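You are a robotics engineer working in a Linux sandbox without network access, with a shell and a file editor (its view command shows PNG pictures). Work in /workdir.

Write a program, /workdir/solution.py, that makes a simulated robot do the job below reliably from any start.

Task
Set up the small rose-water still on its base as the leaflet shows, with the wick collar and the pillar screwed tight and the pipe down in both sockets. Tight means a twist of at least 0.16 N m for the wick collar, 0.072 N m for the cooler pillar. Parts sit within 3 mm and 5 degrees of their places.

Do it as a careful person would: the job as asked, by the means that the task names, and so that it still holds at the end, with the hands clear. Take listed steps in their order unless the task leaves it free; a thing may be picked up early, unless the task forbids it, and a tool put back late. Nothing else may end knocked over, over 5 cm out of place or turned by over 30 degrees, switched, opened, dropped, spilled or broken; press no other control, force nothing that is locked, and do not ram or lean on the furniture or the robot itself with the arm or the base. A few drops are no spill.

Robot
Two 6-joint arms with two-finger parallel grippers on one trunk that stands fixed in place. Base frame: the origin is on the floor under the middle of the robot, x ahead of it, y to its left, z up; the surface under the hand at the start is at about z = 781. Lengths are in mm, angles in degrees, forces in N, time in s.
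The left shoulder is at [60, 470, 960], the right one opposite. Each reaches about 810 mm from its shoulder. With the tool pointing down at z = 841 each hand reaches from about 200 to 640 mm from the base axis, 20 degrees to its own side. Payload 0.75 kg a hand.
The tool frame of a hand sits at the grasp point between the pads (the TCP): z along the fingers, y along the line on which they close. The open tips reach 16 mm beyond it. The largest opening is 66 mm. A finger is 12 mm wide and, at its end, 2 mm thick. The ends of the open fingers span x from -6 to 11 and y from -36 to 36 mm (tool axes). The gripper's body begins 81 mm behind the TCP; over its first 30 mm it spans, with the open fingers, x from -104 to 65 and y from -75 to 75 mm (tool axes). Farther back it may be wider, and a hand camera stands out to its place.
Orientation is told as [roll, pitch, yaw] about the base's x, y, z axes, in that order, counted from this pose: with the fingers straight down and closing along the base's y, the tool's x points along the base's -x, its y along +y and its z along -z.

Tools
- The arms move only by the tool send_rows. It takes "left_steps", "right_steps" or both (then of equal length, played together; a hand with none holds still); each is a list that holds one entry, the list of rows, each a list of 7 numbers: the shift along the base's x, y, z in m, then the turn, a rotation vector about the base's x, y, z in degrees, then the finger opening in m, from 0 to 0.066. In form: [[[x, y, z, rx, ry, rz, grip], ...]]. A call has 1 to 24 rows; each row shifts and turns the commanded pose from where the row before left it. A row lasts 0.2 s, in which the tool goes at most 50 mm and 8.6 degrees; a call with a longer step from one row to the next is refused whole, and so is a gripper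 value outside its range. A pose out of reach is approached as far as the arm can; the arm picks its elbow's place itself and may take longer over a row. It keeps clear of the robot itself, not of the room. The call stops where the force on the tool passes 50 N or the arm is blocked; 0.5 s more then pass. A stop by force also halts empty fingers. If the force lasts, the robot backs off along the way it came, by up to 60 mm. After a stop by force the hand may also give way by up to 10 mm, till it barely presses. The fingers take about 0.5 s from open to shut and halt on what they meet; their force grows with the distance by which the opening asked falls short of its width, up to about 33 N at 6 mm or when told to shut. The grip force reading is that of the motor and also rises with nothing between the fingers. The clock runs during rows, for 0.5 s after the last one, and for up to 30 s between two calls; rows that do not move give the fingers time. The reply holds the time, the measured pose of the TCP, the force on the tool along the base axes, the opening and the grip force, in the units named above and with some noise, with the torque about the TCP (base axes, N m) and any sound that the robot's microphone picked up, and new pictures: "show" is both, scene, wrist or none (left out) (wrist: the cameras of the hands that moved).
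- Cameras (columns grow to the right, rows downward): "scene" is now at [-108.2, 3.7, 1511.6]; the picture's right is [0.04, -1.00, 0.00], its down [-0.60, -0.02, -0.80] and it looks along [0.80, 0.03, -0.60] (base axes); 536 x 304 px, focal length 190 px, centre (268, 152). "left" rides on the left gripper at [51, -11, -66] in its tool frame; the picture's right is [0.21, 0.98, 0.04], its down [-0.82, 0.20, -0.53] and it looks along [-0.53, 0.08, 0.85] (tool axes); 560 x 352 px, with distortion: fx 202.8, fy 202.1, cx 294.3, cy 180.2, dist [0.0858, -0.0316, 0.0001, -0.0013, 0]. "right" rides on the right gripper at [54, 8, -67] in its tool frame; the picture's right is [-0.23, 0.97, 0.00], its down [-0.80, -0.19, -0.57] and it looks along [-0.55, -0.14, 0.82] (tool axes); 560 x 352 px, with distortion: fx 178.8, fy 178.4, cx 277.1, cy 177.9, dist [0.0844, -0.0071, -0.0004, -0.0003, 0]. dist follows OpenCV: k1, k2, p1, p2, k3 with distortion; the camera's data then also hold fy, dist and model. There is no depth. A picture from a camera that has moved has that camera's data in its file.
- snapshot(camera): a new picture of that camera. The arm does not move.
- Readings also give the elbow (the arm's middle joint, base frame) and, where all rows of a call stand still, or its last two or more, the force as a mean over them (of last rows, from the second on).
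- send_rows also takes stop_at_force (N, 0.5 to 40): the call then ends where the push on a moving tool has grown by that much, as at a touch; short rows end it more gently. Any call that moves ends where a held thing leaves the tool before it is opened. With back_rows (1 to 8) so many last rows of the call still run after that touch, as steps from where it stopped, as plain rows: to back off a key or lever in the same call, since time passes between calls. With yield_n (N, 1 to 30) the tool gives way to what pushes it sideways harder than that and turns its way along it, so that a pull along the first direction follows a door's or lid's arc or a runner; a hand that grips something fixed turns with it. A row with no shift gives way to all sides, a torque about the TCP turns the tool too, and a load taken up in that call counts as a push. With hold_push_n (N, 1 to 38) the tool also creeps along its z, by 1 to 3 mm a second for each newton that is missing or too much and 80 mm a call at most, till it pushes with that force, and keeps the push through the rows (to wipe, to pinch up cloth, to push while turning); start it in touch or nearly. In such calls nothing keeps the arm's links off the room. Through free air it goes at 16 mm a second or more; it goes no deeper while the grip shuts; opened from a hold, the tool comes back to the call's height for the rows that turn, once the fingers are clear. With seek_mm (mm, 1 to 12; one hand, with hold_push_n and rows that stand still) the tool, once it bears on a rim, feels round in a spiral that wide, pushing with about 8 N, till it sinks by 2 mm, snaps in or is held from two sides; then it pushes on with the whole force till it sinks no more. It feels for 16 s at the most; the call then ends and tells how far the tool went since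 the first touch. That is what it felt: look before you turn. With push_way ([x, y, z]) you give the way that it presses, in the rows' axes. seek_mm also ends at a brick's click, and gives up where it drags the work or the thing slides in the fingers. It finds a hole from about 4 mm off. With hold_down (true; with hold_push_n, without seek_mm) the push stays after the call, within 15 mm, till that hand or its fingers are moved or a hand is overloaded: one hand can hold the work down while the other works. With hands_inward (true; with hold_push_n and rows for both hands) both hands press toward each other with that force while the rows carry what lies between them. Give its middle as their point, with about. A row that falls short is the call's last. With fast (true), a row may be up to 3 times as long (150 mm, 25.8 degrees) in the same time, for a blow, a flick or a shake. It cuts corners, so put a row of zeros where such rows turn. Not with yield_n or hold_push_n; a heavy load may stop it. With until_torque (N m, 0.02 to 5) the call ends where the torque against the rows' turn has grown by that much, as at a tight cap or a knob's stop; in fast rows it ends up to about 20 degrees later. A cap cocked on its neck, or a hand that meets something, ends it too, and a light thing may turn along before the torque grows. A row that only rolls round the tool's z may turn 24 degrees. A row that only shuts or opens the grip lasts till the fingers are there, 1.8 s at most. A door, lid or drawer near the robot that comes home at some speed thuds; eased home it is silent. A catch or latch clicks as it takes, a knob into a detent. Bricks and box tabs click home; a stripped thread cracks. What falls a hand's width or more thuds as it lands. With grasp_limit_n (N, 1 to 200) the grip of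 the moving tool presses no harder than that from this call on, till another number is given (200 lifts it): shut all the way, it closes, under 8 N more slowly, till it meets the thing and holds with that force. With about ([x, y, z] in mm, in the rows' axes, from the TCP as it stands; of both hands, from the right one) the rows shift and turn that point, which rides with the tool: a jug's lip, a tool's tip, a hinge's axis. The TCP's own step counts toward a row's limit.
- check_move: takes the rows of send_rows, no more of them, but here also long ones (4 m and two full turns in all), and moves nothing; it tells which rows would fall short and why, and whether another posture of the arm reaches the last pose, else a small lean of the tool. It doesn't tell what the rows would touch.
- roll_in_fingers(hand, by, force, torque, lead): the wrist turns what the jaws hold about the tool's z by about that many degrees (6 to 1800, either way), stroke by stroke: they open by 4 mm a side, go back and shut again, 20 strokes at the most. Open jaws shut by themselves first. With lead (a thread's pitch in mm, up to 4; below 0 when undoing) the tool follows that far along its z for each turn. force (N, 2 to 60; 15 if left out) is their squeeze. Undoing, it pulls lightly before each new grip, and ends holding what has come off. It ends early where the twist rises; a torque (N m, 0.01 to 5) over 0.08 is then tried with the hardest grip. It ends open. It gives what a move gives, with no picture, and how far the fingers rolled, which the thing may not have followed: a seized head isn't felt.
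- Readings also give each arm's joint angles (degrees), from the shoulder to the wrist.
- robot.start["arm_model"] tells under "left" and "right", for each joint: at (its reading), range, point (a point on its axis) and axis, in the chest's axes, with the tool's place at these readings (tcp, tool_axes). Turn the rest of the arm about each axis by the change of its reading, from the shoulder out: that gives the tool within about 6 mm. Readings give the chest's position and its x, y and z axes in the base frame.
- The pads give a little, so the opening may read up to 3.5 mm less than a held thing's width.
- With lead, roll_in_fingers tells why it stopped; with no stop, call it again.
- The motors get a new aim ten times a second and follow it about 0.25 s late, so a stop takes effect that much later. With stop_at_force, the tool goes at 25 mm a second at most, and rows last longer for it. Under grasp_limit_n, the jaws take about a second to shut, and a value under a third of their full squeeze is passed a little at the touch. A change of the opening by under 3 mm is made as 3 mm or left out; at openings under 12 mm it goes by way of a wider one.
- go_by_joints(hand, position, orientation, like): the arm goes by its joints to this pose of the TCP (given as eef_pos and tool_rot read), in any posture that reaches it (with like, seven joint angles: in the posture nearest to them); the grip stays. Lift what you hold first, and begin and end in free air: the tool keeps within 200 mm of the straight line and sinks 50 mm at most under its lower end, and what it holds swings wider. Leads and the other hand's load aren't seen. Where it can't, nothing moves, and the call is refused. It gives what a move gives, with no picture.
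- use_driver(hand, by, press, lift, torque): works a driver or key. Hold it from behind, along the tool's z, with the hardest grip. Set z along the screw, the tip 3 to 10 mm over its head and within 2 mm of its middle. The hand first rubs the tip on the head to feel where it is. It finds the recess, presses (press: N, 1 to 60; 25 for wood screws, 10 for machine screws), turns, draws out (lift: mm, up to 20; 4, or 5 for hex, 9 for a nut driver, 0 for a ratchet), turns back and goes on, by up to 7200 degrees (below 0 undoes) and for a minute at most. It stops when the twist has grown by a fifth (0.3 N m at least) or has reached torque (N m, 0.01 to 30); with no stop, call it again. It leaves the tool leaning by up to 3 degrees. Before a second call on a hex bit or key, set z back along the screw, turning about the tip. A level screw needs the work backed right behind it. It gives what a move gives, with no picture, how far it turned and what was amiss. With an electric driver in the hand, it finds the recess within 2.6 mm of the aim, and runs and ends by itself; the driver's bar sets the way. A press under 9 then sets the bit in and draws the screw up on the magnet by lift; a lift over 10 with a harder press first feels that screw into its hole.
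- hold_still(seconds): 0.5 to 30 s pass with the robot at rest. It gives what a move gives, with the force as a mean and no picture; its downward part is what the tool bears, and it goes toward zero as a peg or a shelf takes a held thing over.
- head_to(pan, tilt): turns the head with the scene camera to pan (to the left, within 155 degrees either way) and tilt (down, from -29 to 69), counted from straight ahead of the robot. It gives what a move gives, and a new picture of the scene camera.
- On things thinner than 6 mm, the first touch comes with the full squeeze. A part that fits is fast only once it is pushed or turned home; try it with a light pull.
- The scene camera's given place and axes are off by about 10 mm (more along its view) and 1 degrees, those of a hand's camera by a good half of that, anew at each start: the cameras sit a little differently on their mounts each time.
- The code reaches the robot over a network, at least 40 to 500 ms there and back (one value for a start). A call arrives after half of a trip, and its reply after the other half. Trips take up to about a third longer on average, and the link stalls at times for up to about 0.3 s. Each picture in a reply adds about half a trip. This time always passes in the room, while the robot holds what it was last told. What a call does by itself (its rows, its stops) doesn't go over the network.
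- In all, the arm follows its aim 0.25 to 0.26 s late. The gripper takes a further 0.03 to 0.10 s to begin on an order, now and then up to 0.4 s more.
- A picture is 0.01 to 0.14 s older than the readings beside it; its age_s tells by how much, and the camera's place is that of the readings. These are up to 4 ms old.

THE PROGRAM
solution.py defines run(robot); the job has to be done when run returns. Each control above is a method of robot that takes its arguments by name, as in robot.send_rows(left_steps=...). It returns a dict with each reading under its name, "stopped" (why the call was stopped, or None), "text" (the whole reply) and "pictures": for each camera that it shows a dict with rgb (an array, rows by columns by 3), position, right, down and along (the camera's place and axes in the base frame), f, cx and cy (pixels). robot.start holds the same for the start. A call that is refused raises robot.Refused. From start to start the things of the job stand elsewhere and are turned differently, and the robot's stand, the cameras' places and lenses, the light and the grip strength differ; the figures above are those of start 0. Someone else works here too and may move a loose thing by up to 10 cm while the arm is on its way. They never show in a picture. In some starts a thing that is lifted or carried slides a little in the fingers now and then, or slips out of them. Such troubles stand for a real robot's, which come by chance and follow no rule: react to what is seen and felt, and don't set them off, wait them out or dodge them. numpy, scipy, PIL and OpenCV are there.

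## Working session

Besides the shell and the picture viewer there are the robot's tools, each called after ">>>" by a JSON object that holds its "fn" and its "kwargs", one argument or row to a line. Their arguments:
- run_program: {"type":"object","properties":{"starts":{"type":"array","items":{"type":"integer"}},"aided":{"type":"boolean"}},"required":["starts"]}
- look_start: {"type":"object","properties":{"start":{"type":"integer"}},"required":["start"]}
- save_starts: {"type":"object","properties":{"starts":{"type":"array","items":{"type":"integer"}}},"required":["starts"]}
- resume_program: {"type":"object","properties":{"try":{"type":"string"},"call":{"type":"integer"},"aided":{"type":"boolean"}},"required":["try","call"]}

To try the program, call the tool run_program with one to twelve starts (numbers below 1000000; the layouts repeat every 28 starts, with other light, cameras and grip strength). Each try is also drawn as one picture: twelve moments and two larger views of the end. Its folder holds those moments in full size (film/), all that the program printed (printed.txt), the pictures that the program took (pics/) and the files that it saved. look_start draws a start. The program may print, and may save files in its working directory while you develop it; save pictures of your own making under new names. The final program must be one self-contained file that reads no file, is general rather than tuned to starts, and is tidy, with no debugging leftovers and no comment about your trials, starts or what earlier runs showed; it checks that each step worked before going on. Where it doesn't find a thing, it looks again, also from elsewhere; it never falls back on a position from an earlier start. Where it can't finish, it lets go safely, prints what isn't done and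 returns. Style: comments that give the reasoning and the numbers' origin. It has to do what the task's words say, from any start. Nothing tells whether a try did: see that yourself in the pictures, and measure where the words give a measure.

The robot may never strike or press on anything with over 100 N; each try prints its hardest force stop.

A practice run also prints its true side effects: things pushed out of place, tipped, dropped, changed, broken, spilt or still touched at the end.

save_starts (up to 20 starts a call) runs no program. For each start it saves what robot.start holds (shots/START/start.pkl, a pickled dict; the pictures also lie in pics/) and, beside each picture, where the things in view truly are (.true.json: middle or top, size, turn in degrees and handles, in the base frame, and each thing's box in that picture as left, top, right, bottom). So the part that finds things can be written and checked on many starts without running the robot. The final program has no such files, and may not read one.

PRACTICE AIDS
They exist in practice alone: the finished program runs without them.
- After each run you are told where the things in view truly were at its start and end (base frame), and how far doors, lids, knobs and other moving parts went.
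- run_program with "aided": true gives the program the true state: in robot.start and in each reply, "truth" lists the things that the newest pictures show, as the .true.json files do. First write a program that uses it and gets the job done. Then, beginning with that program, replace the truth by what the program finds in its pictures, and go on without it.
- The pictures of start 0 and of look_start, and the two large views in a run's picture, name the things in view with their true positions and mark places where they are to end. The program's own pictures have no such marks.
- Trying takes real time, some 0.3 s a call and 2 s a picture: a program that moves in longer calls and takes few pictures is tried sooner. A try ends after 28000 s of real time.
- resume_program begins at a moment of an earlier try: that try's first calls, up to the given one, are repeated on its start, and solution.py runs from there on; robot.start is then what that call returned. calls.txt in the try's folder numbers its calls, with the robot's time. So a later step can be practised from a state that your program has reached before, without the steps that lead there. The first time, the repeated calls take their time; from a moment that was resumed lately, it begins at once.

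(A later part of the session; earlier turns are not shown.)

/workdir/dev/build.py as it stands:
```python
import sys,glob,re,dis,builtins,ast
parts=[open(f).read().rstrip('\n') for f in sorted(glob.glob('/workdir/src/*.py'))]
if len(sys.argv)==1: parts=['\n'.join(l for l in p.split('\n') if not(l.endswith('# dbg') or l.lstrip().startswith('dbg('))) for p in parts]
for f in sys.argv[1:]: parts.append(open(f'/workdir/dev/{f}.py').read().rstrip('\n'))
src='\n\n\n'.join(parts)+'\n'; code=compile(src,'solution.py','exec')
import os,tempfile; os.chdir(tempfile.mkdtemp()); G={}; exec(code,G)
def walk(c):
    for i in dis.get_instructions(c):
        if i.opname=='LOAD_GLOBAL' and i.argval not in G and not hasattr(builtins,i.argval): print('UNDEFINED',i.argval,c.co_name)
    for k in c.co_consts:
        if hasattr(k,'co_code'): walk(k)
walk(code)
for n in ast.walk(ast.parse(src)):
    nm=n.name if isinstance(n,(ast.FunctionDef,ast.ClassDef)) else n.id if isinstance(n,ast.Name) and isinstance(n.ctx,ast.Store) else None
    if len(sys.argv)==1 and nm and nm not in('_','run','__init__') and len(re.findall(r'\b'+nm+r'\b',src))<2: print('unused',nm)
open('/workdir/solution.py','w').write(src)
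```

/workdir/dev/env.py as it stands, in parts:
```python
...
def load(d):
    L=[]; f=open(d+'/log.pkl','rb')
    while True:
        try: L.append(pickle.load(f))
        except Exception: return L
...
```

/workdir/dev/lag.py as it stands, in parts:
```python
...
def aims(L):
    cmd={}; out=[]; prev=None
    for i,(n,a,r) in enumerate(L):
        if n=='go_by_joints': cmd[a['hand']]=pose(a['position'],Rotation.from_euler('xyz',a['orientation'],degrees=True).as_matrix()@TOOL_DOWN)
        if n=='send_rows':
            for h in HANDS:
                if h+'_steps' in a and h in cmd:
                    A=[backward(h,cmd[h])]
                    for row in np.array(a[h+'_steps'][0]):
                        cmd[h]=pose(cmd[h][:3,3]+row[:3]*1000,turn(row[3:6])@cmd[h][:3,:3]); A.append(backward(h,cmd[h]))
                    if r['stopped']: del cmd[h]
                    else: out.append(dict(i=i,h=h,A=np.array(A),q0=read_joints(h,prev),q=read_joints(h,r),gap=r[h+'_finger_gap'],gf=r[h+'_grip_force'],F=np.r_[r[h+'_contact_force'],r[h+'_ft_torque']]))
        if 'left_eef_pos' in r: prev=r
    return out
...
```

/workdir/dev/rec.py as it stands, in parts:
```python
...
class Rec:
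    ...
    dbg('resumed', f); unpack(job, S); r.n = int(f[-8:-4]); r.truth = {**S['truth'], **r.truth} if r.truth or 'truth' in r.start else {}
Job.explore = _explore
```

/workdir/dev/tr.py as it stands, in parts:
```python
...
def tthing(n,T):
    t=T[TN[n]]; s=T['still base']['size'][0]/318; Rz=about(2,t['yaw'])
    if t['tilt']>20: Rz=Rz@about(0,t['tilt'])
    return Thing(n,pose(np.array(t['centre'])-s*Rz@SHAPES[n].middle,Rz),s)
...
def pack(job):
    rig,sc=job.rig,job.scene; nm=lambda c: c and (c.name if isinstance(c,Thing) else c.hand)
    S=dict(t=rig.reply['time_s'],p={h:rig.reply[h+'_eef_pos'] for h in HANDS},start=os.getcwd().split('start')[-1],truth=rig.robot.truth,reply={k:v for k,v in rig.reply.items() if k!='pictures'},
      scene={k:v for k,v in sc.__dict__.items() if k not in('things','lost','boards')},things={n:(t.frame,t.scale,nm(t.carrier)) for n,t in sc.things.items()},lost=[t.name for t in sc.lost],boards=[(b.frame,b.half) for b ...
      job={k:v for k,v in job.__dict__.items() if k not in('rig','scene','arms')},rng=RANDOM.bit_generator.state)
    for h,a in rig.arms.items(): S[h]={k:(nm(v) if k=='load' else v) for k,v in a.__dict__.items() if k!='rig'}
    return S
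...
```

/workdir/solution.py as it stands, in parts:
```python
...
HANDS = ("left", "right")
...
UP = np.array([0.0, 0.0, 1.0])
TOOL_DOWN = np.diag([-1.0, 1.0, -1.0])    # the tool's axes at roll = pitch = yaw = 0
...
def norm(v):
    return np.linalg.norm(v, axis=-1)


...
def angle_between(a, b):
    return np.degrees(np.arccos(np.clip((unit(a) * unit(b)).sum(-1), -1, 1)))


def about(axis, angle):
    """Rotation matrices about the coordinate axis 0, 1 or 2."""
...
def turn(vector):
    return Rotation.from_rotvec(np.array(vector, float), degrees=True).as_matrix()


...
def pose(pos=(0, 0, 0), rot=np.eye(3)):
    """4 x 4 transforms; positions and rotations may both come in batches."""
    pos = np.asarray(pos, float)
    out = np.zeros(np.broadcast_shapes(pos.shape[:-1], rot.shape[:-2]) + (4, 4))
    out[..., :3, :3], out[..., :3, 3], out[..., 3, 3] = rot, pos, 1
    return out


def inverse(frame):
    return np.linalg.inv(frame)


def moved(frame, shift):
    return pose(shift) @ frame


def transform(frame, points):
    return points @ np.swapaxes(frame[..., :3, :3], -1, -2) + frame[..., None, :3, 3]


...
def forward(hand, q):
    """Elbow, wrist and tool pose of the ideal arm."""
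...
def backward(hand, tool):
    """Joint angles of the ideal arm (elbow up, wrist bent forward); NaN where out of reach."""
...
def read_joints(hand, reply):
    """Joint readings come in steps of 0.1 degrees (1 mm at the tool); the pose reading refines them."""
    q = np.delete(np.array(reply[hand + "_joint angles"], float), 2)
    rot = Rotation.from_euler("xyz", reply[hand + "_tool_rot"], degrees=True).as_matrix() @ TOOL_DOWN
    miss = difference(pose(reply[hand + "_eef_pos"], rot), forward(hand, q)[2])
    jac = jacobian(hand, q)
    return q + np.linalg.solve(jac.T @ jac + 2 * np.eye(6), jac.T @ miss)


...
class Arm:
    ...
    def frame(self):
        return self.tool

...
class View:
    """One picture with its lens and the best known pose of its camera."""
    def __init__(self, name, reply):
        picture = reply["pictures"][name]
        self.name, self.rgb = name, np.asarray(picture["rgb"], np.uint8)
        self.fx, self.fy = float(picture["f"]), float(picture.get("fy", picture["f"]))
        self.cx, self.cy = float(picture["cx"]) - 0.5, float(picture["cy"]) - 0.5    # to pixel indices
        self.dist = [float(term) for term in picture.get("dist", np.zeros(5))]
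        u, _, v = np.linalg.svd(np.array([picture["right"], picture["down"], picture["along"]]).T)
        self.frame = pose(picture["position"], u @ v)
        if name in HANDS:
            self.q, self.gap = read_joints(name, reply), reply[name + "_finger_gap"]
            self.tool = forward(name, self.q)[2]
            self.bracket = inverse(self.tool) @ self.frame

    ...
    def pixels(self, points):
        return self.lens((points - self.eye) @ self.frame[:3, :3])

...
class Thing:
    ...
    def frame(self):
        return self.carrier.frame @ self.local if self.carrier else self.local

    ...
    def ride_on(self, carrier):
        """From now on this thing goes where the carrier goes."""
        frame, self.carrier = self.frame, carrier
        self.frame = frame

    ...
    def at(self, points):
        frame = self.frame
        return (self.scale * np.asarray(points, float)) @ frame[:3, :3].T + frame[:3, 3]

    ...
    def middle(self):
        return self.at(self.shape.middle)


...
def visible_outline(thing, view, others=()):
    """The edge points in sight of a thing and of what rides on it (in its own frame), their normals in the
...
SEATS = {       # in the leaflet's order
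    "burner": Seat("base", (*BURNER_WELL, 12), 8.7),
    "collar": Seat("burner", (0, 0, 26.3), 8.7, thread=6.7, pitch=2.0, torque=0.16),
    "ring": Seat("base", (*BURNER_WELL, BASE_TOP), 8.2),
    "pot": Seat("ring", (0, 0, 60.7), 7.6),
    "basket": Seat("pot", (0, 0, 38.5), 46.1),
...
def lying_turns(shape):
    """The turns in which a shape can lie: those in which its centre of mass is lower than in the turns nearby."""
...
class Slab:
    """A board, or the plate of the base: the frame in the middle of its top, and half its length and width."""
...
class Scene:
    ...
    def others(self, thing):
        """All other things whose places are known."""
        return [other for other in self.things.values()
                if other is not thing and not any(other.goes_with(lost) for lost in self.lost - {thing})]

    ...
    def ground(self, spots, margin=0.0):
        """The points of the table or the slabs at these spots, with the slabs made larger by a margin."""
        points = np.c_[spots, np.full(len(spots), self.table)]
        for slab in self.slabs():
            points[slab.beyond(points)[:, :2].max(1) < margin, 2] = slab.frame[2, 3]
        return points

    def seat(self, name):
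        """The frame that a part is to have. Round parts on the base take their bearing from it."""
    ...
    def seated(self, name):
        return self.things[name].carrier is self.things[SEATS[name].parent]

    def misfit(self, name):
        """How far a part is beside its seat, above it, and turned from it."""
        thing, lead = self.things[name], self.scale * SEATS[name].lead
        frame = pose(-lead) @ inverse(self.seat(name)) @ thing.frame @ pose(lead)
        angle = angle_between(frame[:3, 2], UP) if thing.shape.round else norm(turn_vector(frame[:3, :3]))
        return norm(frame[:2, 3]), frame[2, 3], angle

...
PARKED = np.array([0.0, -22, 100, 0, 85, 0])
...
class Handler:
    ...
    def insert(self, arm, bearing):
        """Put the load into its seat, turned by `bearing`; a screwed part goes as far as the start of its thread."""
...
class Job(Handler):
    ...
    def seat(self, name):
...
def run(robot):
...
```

>>> {"fn": "run_program", "kwargs": {
  "starts": [1,3,4,9,13,18],
  "aided": true
}}

```text
start 1: the program crashed; ended at 37 s after 14 calls; force stops 0; side effects: none; picture: runs/033_start1/film.png
truly, at the start (base frame, mm): still base middle [511.0, -31.0, 800.0], turned -71.0 degrees; spirit burner middle [300.0, 228.0, 823.0], turned -106.0 degrees; stove ring middle [303.0, 344.0, 838.0], turned 100.0 degrees; still pot middle [477.0, 352.0, 846.0], turned -1.0 degrees; petal basket middle [426.0, 200.0, 834.0], turned 100.0 degrees; onion head middle [512.0, 251.0, 844.0], turned 154.0 degrees; receiver bottle middle [442.0, -456.0, 841.0], turned 112.0 degrees; drip funnel middle [360.0, -300.0, 803.0], turned 148.0 degrees; cooler drum middle [530.0, -307.0, 835.0], turned -84.0 degrees; swan neck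 pipe middle [634.0, -361.0, 828.0], turned -89.0 degrees; wick collar middle [448.0, -362.0, 817.0], turned -113.0 degrees; cooler pillar middle [566.0, -432.0, 866.0], turned 123.0 degrees; still pot board middle [422.0, 293.0, 794.0], turned -84.0 degrees; still cooler board middle [527.0, -363.0, 807.0], turned -89.0 degrees
truly, at the end (base frame, mm): still base middle [511.0, -31.0, 800.0], turned -71.0 degrees; spirit burner middle [300.0, 228.0, 823.0], turned -106.0 degrees; stove ring middle [303.0, 344.0, 838.0], turned 100.0 degrees; still pot middle [477.0, 352.0, 846.0], turned -1.0 degrees; petal basket middle [426.0, 200.0, 834.0], turned 100.0 degrees; onion head middle [512.0, 251.0, 844.0], turned 154.0 degrees; receiver bottle middle [442.0, -456.0, 841.0], turned 112.0 degrees; drip funnel middle [360.0, -300.0, 803.0], turned 148.0 degrees; cooler drum middle [530.0, -307.0, 835.0], turned -84.0 degrees; swan neck pipe middle [634.0, -361.0, 828.0], turned -89.0 degrees; wick collar middle [448.0, -362.0, 817.0], turned -113.0 degrees; cooler pillar middle [566.0, -432.0, 866.0], turned 123.0 degrees; still pot board middle [422.0, 293.0, 794.0], turned -84.0 degrees; small green t-shirt middle [333.0, 703.0, 819.0], its own corners (two of the hem, then the upper outer ends) [[319.0, 652.0, 791.0], [316.0, 718.0, 791.0], [301.0, 785.0, 791.0], [378.0, 643.0, 791.0]], the middle of its top edge [340.0, 759.0, 812.0], 20% lying open; still cooler board middle [527.0, -363.0, 807.0], turned -89.0 degrees; small wicker basket middle [327.0, 701.0, 821.0], turned -83.0 degrees
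Traceback (most recent call last):
  File "solution.py", line 1980, in run
    job.work()
    ~~~~~~~~^^
  File "solution.py", line 1960, in work
    mark(self, "recover" if troubled else step.__name__, name)  # dbg
    ~~~~^^^^^^^^^^^^^^^^^^^^^^^^^^^^^^^^^^^^^^^^^^^^^^^^^^^^^^
  File "solution.py", line 2024, in mark
    pickle.dump(pack(job), open(f'st_{job.rig.robot.n:04d}.pkl', 'wb')); dbg('==', what, name, 'call', job.rig.robot.n, 't', job.rig.reply['time_s'])
    ~~~~~~~~~~~^^^^^^^^^^^^^^^^^^^^^^^^^^^^^^^^^^^^^^^^^^^^^^^^^^^^^^^^
_pickle.PicklingError: Can't pickle <class '<run_path>.View'>: import of module '<run_path>' failed

start 3: the program crashed; ended at 37 s after 14 calls; force stops 0; side effects: none; picture: runs/033_start3/film.png
truly, at the start (base frame, mm): still base middle [518.0, 74.0, 803.0], turned -101.0 degrees; spirit burner middle [329.0, 317.0, 826.0], turned 108.0 degrees; stove ring middle [322.0, 475.0, 842.0], turned -101.0 degrees; still pot middle [511.0, 462.0, 850.0], turned -154.0 degrees; petal basket middle [400.0, 316.0, 837.0], turned -62.0 degrees; onion head middle [513.0, 323.0, 848.0], turned -49.0 degrees; receiver bottle middle [439.0, -326.0, 845.0], turned 3.0 degrees; drip funnel middle [339.0, -228.0, 800.0], turned -7.0 degrees; cooler drum middle [513.0, -210.0, 839.0], turned -85.0 degrees; swan neck pipe middle [623.0, -258.0, 832.0], turned -85.0 degrees; wick collar middle [402.0, -268.0, 821.0], turned 73.0 degrees; cooler pillar middle [558.0, -336.0, 871.0], turned 45.0 degrees; still cooler board middle [513.0, -267.0, 811.0], turned -85.0 degrees; still pot board middle [425.0, 411.0, 797.0], turned -81.0 degrees
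truly, at the end (base frame, mm): still base middle [518.0, 74.0, 803.0], turned -101.0 degrees; spirit burner middle [329.0, 317.0, 826.0], turned 108.0 degrees; stove ring middle [322.0, 475.0, 842.0], turned -101.0 degrees; still pot middle [511.0, 462.0, 850.0], turned -154.0 degrees; petal basket middle [400.0, 316.0, 837.0], turned -62.0 degrees; onion head middle [513.0, 323.0, 848.0], turned -49.0 degrees; receiver bottle middle [439.0, -326.0, 845.0], turned 3.0 degrees; drip funnel middle [339.0, -228.0, 800.0], turned -7.0 degrees; cooler drum middle [513.0, -210.0, 839.0], turned -85.0 degrees; swan neck pipe middle [623.0, -258.0, 832.0], turned -85.0 degrees; wick collar middle [402.0, -268.0, 821.0], turned 73.0 degrees; cooler pillar middle [558.0, -336.0, 871.0], turned 45.0 degrees; still pot board middle [425.0, 411.0, 797.0], turned -81.0 degrees; still cooler board middle [513.0, -267.0, 811.0], turned -85.0 degrees; small green t-shirt middle [361.0, 780.0, 821.0], its own corners (two of the hem, then the upper outer ends) [[345.0, 730.0, 794.0], [344.0, 796.0, 793.0], [332.0, 863.0, 794.0], [404.0, 718.0, 794.0]], the middle of its top edge [370.0, 836.0, 814.0], 20% lying open; small wicker basket middle [355.0, 778.0, 824.0], turned -85.0 degrees
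truly, parts that move: kitchen scale tare button slides from 0 (shut) to 2 (open) mm: -0 at the start, -0 to -0 on the way, -0 at the end
Traceback (most recent call last):
  File "solution.py", line 1980, in run
    job.work()
    ~~~~~~~~^^
  File "solution.py", line 1960, in work
    mark(self, "recover" if troubled else step.__name__, name)  # dbg
    ~~~~^^^^^^^^^^^^^^^^^^^^^^^^^^^^^^^^^^^^^^^^^^^^^^^^^^^^^^
  File "solution.py", line 2024, in mark
    pickle.dump(pack(job), open(f'st_{job.rig.robot.n:04d}.pkl', 'wb')); dbg('==', what, name, 'call', job.rig.robot.n, 't', job.rig.reply['time_s'])
    ~~~~~~~~~~~^^^^^^^^^^^^^^^^^^^^^^^^^^^^^^^^^^^^^^^^^^^^^^^^^^^^^^^^
_pickle.PicklingError: Can't pickle <class '<run_path>.View'>: import of module '<run_path>' failed

start 4: the program crashed; ended at 36 s after 14 calls; force stops 0; side effects: none; picture: runs/033_start4/film.png
truly, at the start (base frame, mm): still base middle [480.0, -91.0, 792.0], turned -88.0 degrees; spirit burner middle [550.0, -336.0, 815.0], turned -103.0 degrees; stove ring middle [408.0, -427.0, 832.0], turned -142.0 degrees; still pot middle [559.0, -432.0, 839.0], turned 57.0 degrees; petal basket middle [483.0, -323.0, 827.0], turned -38.0 degrees; onion head middle [360.0, -309.0, 837.0], turned 102.0 degrees; receiver bottle middle [503.0, 375.0, 833.0], turned 62.0 degrees; drip funnel middle [290.0, -352.0, 795.0], turned -54.0 degrees; cooler drum middle [434.0, 237.0, 828.0], turned 90.0 degrees; swan neck pipe middle [330.0, 295.0, 820.0], turned 90.0 degrees; wick collar middle [517.0, 281.0, 809.0], turned 126.0 degrees; cooler pillar middle [401.0, 365.0, 859.0], turned 98.0 degrees; still cooler board middle [439.0, 294.0, 799.0], turned 90.0 degrees
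truly, at the end (base frame, mm): still base middle [480.0, -91.0, 792.0], turned -88.0 degrees; spirit burner middle [550.0, -336.0, 815.0], turned -103.0 degrees; stove ring middle [408.0, -427.0, 832.0], turned -142.0 degrees; still pot middle [559.0, -432.0, 839.0], turned 57.0 degrees; petal basket middle [483.0, -323.0, 827.0], turned -38.0 degrees; onion head middle [360.0, -309.0, 837.0], turned 102.0 degrees; receiver bottle middle [503.0, 375.0, 833.0], turned 62.0 degrees; drip funnel middle [290.0, -352.0, 795.0], turned -54.0 degrees; cooler drum middle [434.0, 237.0, 828.0], turned 90.0 degrees; swan neck pipe middle [330.0, 295.0, 820.0], turned 90.0 degrees; wick collar middle [517.0, 281.0, 809.0], turned 126.0 degrees; cooler pillar middle [401.0, 365.0, 859.0], turned 98.0 degrees; still pot board middle [458.0, -394.0, 787.0], turned 88.0 degrees; small green t-shirt middle [379.0, 657.0, 810.0], its own corners (two of the hem, then the upper outer ends) [[359.0, 609.0, 783.0], [364.0, 675.0, 783.0], [357.0, 742.0, 783.0], [417.0, 593.0, 783.0]], the middle of its top edge [392.0, 712.0, 803.0], 20% lying open; small wicker basket middle [373.0, 656.0, 813.0], turned -89.0 degrees; still cooler board middle [439.0, 294.0, 799.0], turned 90.0 degrees
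truly, parts that move: kitchen scale tare button slides from 0 (shut) to 2 (open) mm: -0 at the start, -0 to -0 on the way, -0 at the end
Traceback (most recent call last):
  File "solution.py", line 1980, in run
    job.work()
    ~~~~~~~~^^
  File "solution.py", line 1960, in work
    mark(self, "recover" if troubled else step.__name__, name)  # dbg
    ~~~~^^^^^^^^^^^^^^^^^^^^^^^^^^^^^^^^^^^^^^^^^^^^^^^^^^^^^^
  File "solution.py", line 2024, in mark
    pickle.dump(pack(job), open(f'st_{job.rig.robot.n:04d}.pkl', 'wb')); dbg('==', what, name, 'call', job.rig.robot.n, 't', job.rig.reply['time_s'])
    ~~~~~~~~~~~^^^^^^^^^^^^^^^^^^^^^^^^^^^^^^^^^^^^^^^^^^^^^^^^^^^^^^^^
_pickle.PicklingError: Can't pickle <class '<run_path>.View'>: import of module '<run_path>' failed

start 9: the program crashed; ended at 40 s after 14 calls; force stops 0; side effects: none; picture: runs/033_start9/film.png
truly, at the start (base frame, mm): still base middle [588.0, 7.0, 790.0], turned -71.0 degrees; spirit burner middle [389.0, 226.0, 814.0], turned 97.0 degrees; stove ring middle [558.0, 363.0, 830.0], turned -143.0 degrees; still pot middle [393.0, 362.0, 837.0], turned 120.0 degrees; petal basket middle [481.0, 257.0, 825.0], turned 152.0 degrees; onion head middle [597.0, 272.0, 835.0], turned 53.0 degrees; receiver bottle middle [504.0, -440.0, 831.0], turned -35.0 degrees; drip funnel middle [493.0, -310.0, 799.0], turned 69.0 degrees; cooler drum middle [595.0, -297.0, 825.0], turned -80.0 degrees; swan neck pipe middle [706.0, -335.0, 818.0], turned -80.0 degrees; wick collar middle [482.0, -379.0, 807.0], turned 6.0 degrees; cooler pillar middle [649.0, -416.0, 856.0], turned -175.0 degrees; still pot board middle [484.0, 329.0, 785.0], turned -83.0 degrees
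truly, at the end (base frame, mm): still base middle [588.0, 7.0, 790.0], turned -71.0 degrees; spirit burner middle [389.0, 226.0, 814.0], turned 97.0 degrees; stove ring middle [558.0, 363.0, 830.0], turned -143.0 degrees; still pot middle [393.0, 362.0, 837.0], turned 120.0 degrees; petal basket middle [481.0, 257.0, 825.0], turned 152.0 degrees; onion head middle [597.0, 272.0, 835.0], turned 53.0 degrees; receiver bottle middle [504.0, -440.0, 831.0], turned -35.0 degrees; drip funnel middle [493.0, -310.0, 799.0], turned 69.0 degrees; cooler drum middle [595.0, -297.0, 825.0], turned -80.0 degrees; swan neck pipe middle [706.0, -335.0, 818.0], turned -80.0 degrees; wick collar middle [482.0, -379.0, 807.0], turned 6.0 degrees; cooler pillar middle [649.0, -416.0, 856.0], turned -175.0 degrees; small green t-shirt middle [335.0, 676.0, 809.0], its own corners (two of the hem, then the upper outer ends) [[325.0, 625.0, 781.0], [317.0, 690.0, 781.0], [298.0, 756.0, 781.0], [385.0, 620.0, 781.0]], the middle of its top edge [338.0, 733.0, 802.0], 20% lying open; small wicker basket middle [330.0, 674.0, 811.0], turned -78.0 degrees; still pot board middle [484.0, 329.0, 785.0], turned -83.0 degrees; still cooler board middle [600.0, -353.0, 797.0], turned -80.0 degrees
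Traceback (most recent call last):
  File "solution.py", line 1980, in run
    job.work()
    ~~~~~~~~^^
  File "solution.py", line 1960, in work
    mark(self, "recover" if troubled else step.__name__, name)  # dbg
    ~~~~^^^^^^^^^^^^^^^^^^^^^^^^^^^^^^^^^^^^^^^^^^^^^^^^^^^^^^
  File "solution.py", line 2024, in mark
    pickle.dump(pack(job), open(f'st_{job.rig.robot.n:04d}.pkl', 'wb')); dbg('==', what, name, 'call', job.rig.robot.n, 't', job.rig.reply['time_s'])
    ~~~~~~~~~~~^^^^^^^^^^^^^^^^^^^^^^^^^^^^^^^^^^^^^^^^^^^^^^^^^^^^^^^^
_pickle.PicklingError: Can't pickle <class '<run_path>.View'>: import of module '<run_path>' failed

start 13: the program crashed; ended at 38 s after 14 calls; force stops 0; side effects: none; picture: runs/033_start13/film.png
truly, at the start (base frame, mm): still base middle [564.0, 122.0, 805.0], turned -86.0 degrees; spirit burner middle [374.0, 368.0, 830.0], turned 16.0 degrees; stove ring middle [378.0, 481.0, 846.0], turned -108.0 degrees; still pot middle [574.0, 482.0, 854.0], turned -80.0 degrees; petal basket middle [488.0, 348.0, 841.0], turned -29.0 degrees; onion head middle [579.0, 364.0, 852.0], turned -74.0 degrees; receiver bottle middle [428.0, -263.0, 848.0], turned -69.0 degrees; drip funnel middle [450.0, -132.0, 814.0], turned 85.0 degrees; cooler drum middle [555.0, -154.0, 842.0], turned -99.0 degrees; swan neck pipe middle [653.0, -229.0, 834.0], turned -99.0 degrees; wick collar middle [419.0, -202.0, 823.0], turned 25.0 degrees; cooler pillar middle [568.0, -290.0, 874.0], turned 27.0 degrees; still cooler board middle [542.0, -211.0, 813.0], turned -99.0 degrees; still pot board middle [480.0, 434.0, 800.0], turned -86.0 degrees
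truly, at the end (base frame, mm): still base middle [564.0, 122.0, 805.0], turned -86.0 degrees; spirit burner middle [374.0, 368.0, 830.0], turned 16.0 degrees; stove ring middle [378.0, 481.0, 846.0], turned -108.0 degrees; still pot middle [574.0, 482.0, 854.0], turned -80.0 degrees; petal basket middle [488.0, 348.0, 841.0], turned -29.0 degrees; onion head middle [579.0, 364.0, 852.0], turned -74.0 degrees; receiver bottle middle [428.0, -263.0, 848.0], turned -69.0 degrees; drip funnel middle [450.0, -132.0, 814.0], turned 85.0 degrees; cooler drum middle [555.0, -154.0, 842.0], turned -99.0 degrees; swan neck pipe middle [653.0, -229.0, 834.0], turned -99.0 degrees; wick collar middle [419.0, -202.0, 823.0], turned 25.0 degrees; cooler pillar middle [568.0, -290.0, 874.0], turned 27.0 degrees; still pot board middle [480.0, 434.0, 800.0], turned -86.0 degrees
Traceback (most recent call last):
  File "solution.py", line 1980, in run
    job.work()
    ~~~~~~~~^^
  File "solution.py", line 1960, in work
    mark(self, "recover" if troubled else step.__name__, name)  # dbg
    ~~~~^^^^^^^^^^^^^^^^^^^^^^^^^^^^^^^^^^^^^^^^^^^^^^^^^^^^^^
  File "solution.py", line 2024, in mark
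    pickle.dump(pack(job), open(f'st_{job.rig.robot.n:04d}.pkl', 'wb')); dbg('==', what, name, 'call', job.rig.robot.n, 't', job.rig.reply['time_s'])
    ~~~~~~~~~~~^^^^^^^^^^^^^^^^^^^^^^^^^^^^^^^^^^^^^^^^^^^^^^^^^^^^^^^^
_pickle.PicklingError: Can't pickle <class '<run_path>.View'>: import of module '<run_path>' failed

start 18: the program crashed; ended at 43 s after 14 calls; force stops 0; side effects: none; picture: runs/033_start18/film.png
truly, at the start (base frame, mm): still base middle [466.0, 12.0, 791.0], turned 96.0 degrees; spirit burner middle [479.0, 305.0, 813.0], turned 93.0 degrees; stove ring middle [392.0, 378.0, 830.0], turned -174.0 degrees; still pot middle [509.0, 455.0, 838.0], turned -159.0 degrees; petal basket middle [417.0, 248.0, 825.0], turned 10.0 degrees; onion head middle [559.0, 317.0, 836.0], turned 93.0 degrees; receiver bottle middle [388.0, -403.0, 833.0], turned 151.0 degrees; drip funnel middle [325.0, -251.0, 787.0], turned -175.0 degrees; cooler drum middle [495.0, -261.0, 827.0], turned -96.0 degrees; swan neck pipe middle [595.0, -329.0, 820.0], turned -96.0 degrees; wick collar middle [365.0, -326.0, 808.0], turned -135.0 degrees; cooler pillar middle [516.0, -394.0, 859.0], turned -147.0 degrees; still cooler board middle [485.0, -318.0, 798.0], turned -96.0 degrees; still pot board middle [468.0, 364.0, 785.0], turned -66.0 degrees
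truly, at the end (base frame, mm): still base middle [466.0, 12.0, 791.0], turned 96.0 degrees; spirit burner middle [479.0, 305.0, 813.0], turned 93.0 degrees; stove ring middle [392.0, 378.0, 830.0], turned -174.0 degrees; still pot middle [509.0, 455.0, 838.0], turned -159.0 degrees; petal basket middle [417.0, 248.0, 825.0], turned 10.0 degrees; onion head middle [559.0, 317.0, 836.0], turned 93.0 degrees; receiver bottle middle [388.0, -403.0, 833.0], turned 151.0 degrees; drip funnel middle [325.0, -251.0, 787.0], turned -175.0 degrees; cooler drum middle [495.0, -261.0, 827.0], turned -96.0 degrees; swan neck pipe middle [595.0, -329.0, 820.0], turned -96.0 degrees; wick collar middle [365.0, -326.0, 808.0], turned -135.0 degrees; cooler pillar middle [516.0, -394.0, 859.0], turned -147.0 degrees; still pot board middle [468.0, 364.0, 785.0], turned -66.0 degrees; still cooler board middle [485.0, -318.0, 798.0], turned -96.0 degrees; small green t-shirt middle [339.0, 743.0, 809.0], its own corners (two of the hem, then the upper outer ends) [[323.0, 693.0, 782.0], [323.0, 759.0, 781.0], [311.0, 826.0, 781.0], [382.0, 681.0, 781.0]], the middle of its top edge [349.0, 798.0, 802.0], 20% lying open; small wicker basket middle [334.0, 741.0, 812.0], turned -85.0 degrees
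truly, parts that move: kitchen scale tare button slides from 0 (shut) to 2 (open) mm: -0 at the start, -0 to -0 on the way, -0 at the end
Traceback (most recent call last):
  File "solution.py", line 1980, in run
    job.work()
    ~~~~~~~~^^
  File "solution.py", line 1960, in work
    mark(self, "recover" if troubled else step.__name__, name)  # dbg
    ~~~~^^^^^^^^^^^^^^^^^^^^^^^^^^^^^^^^^^^^^^^^^^^^^^^^^^^^^^
  File "solution.py", line 2024, in mark
    pickle.dump(pack(job), open(f'st_{job.rig.robot.n:04d}.pkl', 'wb')); dbg('==', what, name, 'call', job.rig.robot.n, 't', job.rig.reply['time_s'])
    ~~~~~~~~~~~^^^^^^^^^^^^^^^^^^^^^^^^^^^^^^^^^^^^^^^^^^^^^^^^^^^^^^^^
_pickle.PicklingError: Can't pickle <class '<run_path>.View'>: import of module '<run_path>' failed
```

```bash
cd /workdir && python3 dev/summ.py 033
```

```text
Traceback (most recent call last):
  File "/workdir/dev/summ.py", line 26, in <module>
    print(d.split('/')[-1],step,t,' '.join(out))
                                ^
NameError: name 't' is not defined
```

```bash
cd /workdir && sed -i "s/for k,v in a.__dict__.items() if k!='rig'}/for k,v in a.__dict__.items() if k not in('rig','view')}/" dev/tr.py && cat > dev/mock.py <<'E'
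"""offline kinematic mock: python3 mock.py LAYOUT[:drop1,drop2[:seed]] ...  (runs /workdir/solution.py built with rec)"""
import sys,os,time,traceback
sys.path.insert(0,'/workdir/dev'); from tab import truth as layout
os.makedirs(f'/tmp/mock{os.getpid()}',exist_ok=True); os.chdir(f'/tmp/mock{os.getpid()}')
exec(compile(open('/workdir/solution.py').read(),'/workdir/solution.py','exec'))
EDG={}
def picture_edges(rgb): return EDG[int(rgb[0,0,0])+256*int(rgb[0,0,1])]
Arm.lag=lambda s,q: s.trim[0]+s.drag*(s.trim[1]-s.trim[0])
def make_scene(s):
    T=layout(s)
    for d in glob.glob(f'/workdir/runs/03*_start{s}/log.pkl')[:1]:
        f=open(d,'rb')
        for _ in range(12): T={**{t['name']:t for t in pickle.load(f)[2].get('truth',[])},**T}
    sc=Scene(); sc.things={n:tthing(n,T) for n in ('base',*SEATS)}; sc.scale=sc.things['base'].scale; sc.things['base'].frame=moved(sc.things['base'].frame,2*UP); sc.table=sc.things['base'].frame[2,3]
    for n,g in (('still pot board',('pot','ring','head','burner','basket')),('still cooler board',('pillar','bottle','drum','pipe','collar'))):
        sc.boards.append(Slab(pose([*T[n]['centre'][:2],sc.table+22],about(2,T[n]['yaw'])),np.array(T[n]['size'][:2])/2) if n in T else Slab(pose([*np.mean([sc.things[k].middle[:2] for k in g],0),sc.table+22]),np.array([140,110])))
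    sc.front=min(t.middle[0] for t in sc.things.values()); sc.clutter=np.zeros((1,3)); return sc
class Hand:
    def __init__(s,h): s.hand=h; s.frame=forward(h,PARKED)[2]; s.gap=66.; s.on=None
    def goes_with(s,o): return s is o
class Mock:
    class Refused(Exception): pass
    def __init__(s,lay,drops,seed):
        s.sc=make_scene(lay); s.H={h:Hand(h) for h in HANDS}; s.t=0.; s.drops=drops; s.rng=np.random.default_rng(seed); s.wait=s.rng.integers(1,9); s.T={h:np.zeros(3) for h in HANDS}
        st=pickle.load(open(f'/workdir/shots/{lay}/start.pkl','rb')); s.pic=st['pictures']; s.br={h:View(h,st).bracket for h in HANDS}; s.start=s.reply()
    def reply(s,cams=(),stopped=None):
        r=dict(time_s=round(s.t,1),stopped=stopped,text='',pictures={})
        for h,a in s.H.items():
            r|={h+'_eef_pos':a.frame[:3,3].tolist(),h+'_tool_rot':Rotation.from_matrix(a.frame[:3,:3]@TOOL_DOWN).as_euler('xyz',degrees=True).tolist(),h+'_joint angles':np.insert(backward(h,a.frame),2,0).tolist(),h+'_finger_gap':round(a.gap,1),h+'_grip_force':0,h+'_contact_force':[0,0,0],h+'_ft_torque':s.T[h].tolist()}
        for c in cams:
            F=s.H[c].frame@s.br[c]; k=len(EDG)%60000; rgb=np.zeros((352,560,3),np.uint8); rgb[0,0,:2]=k%256,k//256
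            r['pictures'][c]=dict(s.pic[c],rgb=rgb,position=F[:3,3],right=F[:3,0],down=F[:3,1],along=F[:3,2]); v=View(c,r); ts=[Thing(t.name,t.frame,t.scale) for t in s.sc.things.values()]
            a=s.rng.uniform(0,7,900); P=[s.rng.uniform(0,[560,352],(900,2))]; N=[np.c_[np.cos(a),np.sin(a)]]
            for t in ts:
                l,n,w=visible_outline(t,v,[o for o in ts if o is not t]); m=(np.sin(l@[.2,.13,.3])<.7); P.append(v.pixels(t.at(l[m]))); N.append(n[m])
            P,N=np.vstack(P),np.vstack(N); P=np.vstack([P+d*N[:,::-1]*[1,-1] for d in(-1,0,1)]); EDG[k]=(P+s.rng.normal(0,.2,P.shape),np.tile(N,(3,1)),np.full(len(P),10.))
            if k>80: EDG[k-80]=None
        return r
    def snapshot(s,camera): return s.reply([camera])
    def head_to(s,**k): return s.reply()
    def go_by_joints(s,hand,position,orientation,like): s.H[hand].frame=pose(position,Rotation.from_euler('xyz',orientation,degrees=True).as_matrix()@TOOL_DOWN); return s.reply()
    def send_rows(s,show=None,grasp_limit_n=None,**steps):
        sc=s.sc; stopped=None
        for k,(rows,) in steps.items():
            a=s.H[k[:-6]]; o=s.H['left' if a.hand=='right' else 'right']; assert 0<len(rows)<=24; s.T[a.hand]=np.zeros(3)
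            for r in map(np.array,rows):
                assert norm(r[:3])<=.05 and norm(r[3:6])<=8.6 and 0<=r[6]<=.066; s.t+=.2
                t=a.on
                if t and t.carrier is a and SEATS[t.name].thread and norm(r[3:6])>3 and np.all(np.abs(np.subtract(sc.misfit(t.name),[0,SEATS[t.name].thread,0]))<[2,3,4]): t.ride_on(sc.things[SEATS[t.name].parent]); t.frame=sc.seat(t.name)@pose(SEATS[t.name].thread*UP)
                a.frame=pose(a.frame[:3,3]+1000*r[:3],turn(r[3:6])@a.frame[:3,:3]); assert np.isfinite(backward(a.hand,a.frame)).all()
                if t and SEATS[t.name].thread and sc.seated(t.name):
                    h=max(sc.misfit(t.name)[1]+r[3:6]@t.frame[:3,2]*SEATS[t.name].pitch/360,0); t.frame=sc.seat(t.name)@pose(h*UP); s.T[a.hand]=.3*t.frame[:3,2]*(h<1e-6)
                if r[6]==0 and not a.on and a.gap>0:
                    g,a.gap=a.gap,0.
                    for t in sc.others(sc.things['base']):
                        p=transform(inverse(a.frame),t.at(t.shape.skin)); p=p[(abs(p[:,0]-2.5)<5)&(abs(p[:,2]-6)<10)&(abs(p[:,1])<g/2+1)]
                        if len(p) and max(np.ptp(p[:,1]),4)>a.gap: a.gap=max(np.ptp(p[:,1]),4); a.on=t
                    if a.on and a.on.name=='collar' and sc.seated('collar') and not o.on: a.on=sc.things['burner']
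                    if a.on and not(SEATS[a.on.name].thread and sc.seated(a.on.name)): a.on.ride_on(a)
                elif r[6]>0:
                    a.gap=1000*r[6]; t,a.on=a.on,None
                    if t and t.carrier is a:
                        t.ride_on(None); b,h,an=sc.misfit(t.name)
                        if o.on and o.on.goes_with(t): o.on=t; t.ride_on(o)
                        elif b<2.5 and h<SEATS[t.name].depth+2 and an<6: t.ride_on(sc.things[SEATS[t.name].parent]); t.frame=sc.seat(t.name)@pose(SEATS[t.name].thread*UP)
            t=a.on
            if t and t.carrier is a and s.drops and t.name==s.drops[0] and norm(np.array(rows)[:,:3]).sum()>.02:
                s.wait-=2
                if s.wait<=0:
                    s.drops.pop(0); s.wait=s.rng.integers(1,9); a.on=None; a.gap=0.; t.ride_on(None); stopped='the held thing left the tool'; st=lying_turns(t.shape)
                    while True:
                        R=about(2,s.rng.uniform(0,360))@st[s.rng.integers(len(st))]; xy=s.rng.normal(t.middle[:2],80)[None]; p=sc.ground(xy,.6*t.shape.radius)[0]; e=t.scale*(t.shape.skin[::5]-t.shape.middle)@R.T; p=p-e[:,2].min()*UP
                        if xy[0,0]>sc.front and sc.ground(xy,.6*t.shape.radius)[0,2]==sc.ground(xy,-10)[0,2] and cKDTree(np.vstack([x.at(x.shape.skin[::3]) for x in sc.others(t) if x.name!='base'])).query(p+e)[0].min()>8: break
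                    t.frame=pose(p,R)@pose(-t.scale*t.shape.middle); print('   DROP',t.name,p.round(),angle_between(R[:,2],UP).round())
        s.t+=.7; return s.reply([k[:-6] for k in steps] if show else (),stopped)
for arg in sys.argv[1:]:
    lay,drops,seed=(arg.split(':')+['','0'][arg.count(':'):])[:3]; t0=time.time(); _dbg=open(f'/tmp/mock_{arg}.txt','w'); print('##',arg)
    def ex(job):
        job.scene=make_scene(int(lay))
        for a in job.arms: job.rig.snapshot(a.hand)
    Job.explore=ex; Rec.put=lambda *a:0
    try: m=Mock(int(lay),[d for d in drops.split(',') if d],int(seed)); run(m); print('  ',round(m.t),'sim s',round(time.time()-t0),'s; not home:',[n for n in SEATS if not m.sc.seated(n) or m.sc.misfit(n)[1]>.1],flush=True)
    except Exception: print(''.join(traceback.format_exc().splitlines(True)[-8:]),flush=True)
E
python3 - <<'E'
p='/workdir/dev/rec.py'; s=open(p).read()
s=s.replace("Job.explore = _explore","    for a in job.arms: job.rig.snapshot(a.hand)\nJob.explore = _explore")
open(p,'w').write(s)
E
python3 dev/build.py rec; export OMP_NUM_THREADS=1 OPENBLAS_NUM_THREADS=1; (timeout 560 python3 dev/mock.py 3 1:collar,head,pillar:1 > dev/o1.txt 2>&1 & timeout 560 python3 dev/mock.py 18 4:burner,funnel,pipe:2 > dev/o2.txt 2>&1; wait); cat dev/o1.txt dev/o2.txt
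```

```text
## 3
The still is set up.
   850 sim s 37 s; not home: []
## 1:collar,head,pillar:1
   DROP collar [496.  47. 813.] 132.0
Starting over with the collar: the collar has slipped out of the fingers.
Starting over with the collar: there is no room to set the burner down.
Starting over with the collar: the fingers have missed the collar.
Starting over with the collar: the fingers have missed the collar.
Starting over with the collar: the fingers have missed the collar.
Stopped: the fingers have missed the collar. Not done: seat the collar, tighten the collar, seat the ring, seat the pot, seat the basket, seat the head, seat the pillar, tighten the pillar, seat the bottle, seat the funnel, seat the drum, seat the pipe.
   490 sim s 37 s; not home: ['collar', 'ring', 'pot', 'basket', 'head', 'pillar', 'bottle', 'funnel', 'drum', 'pipe']
## 18
The still is set up.
   989 sim s 45 s; not home: []
## 4:burner,funnel,pipe:2
   DROP burner [464. 160. 795.] 141.0
Starting over with the burner: the burner has slipped out of the fingers.
   DROP funnel [ 440. -122.  808.] 63.0
Starting over with the funnel: the funnel has slipped out of the fingers.
Starting over with the drum: the fingers have missed the drum.
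Starting over with the drum: the fingers have missed the drum.
Starting over with the drum: the fingers have missed the drum.
   DROP pipe [369. 251. 805.] 87.0
Starting over with the pipe: the pipe has slipped out of the fingers.
The still is set up.
   1513 sim s 166 s; not home: []
```

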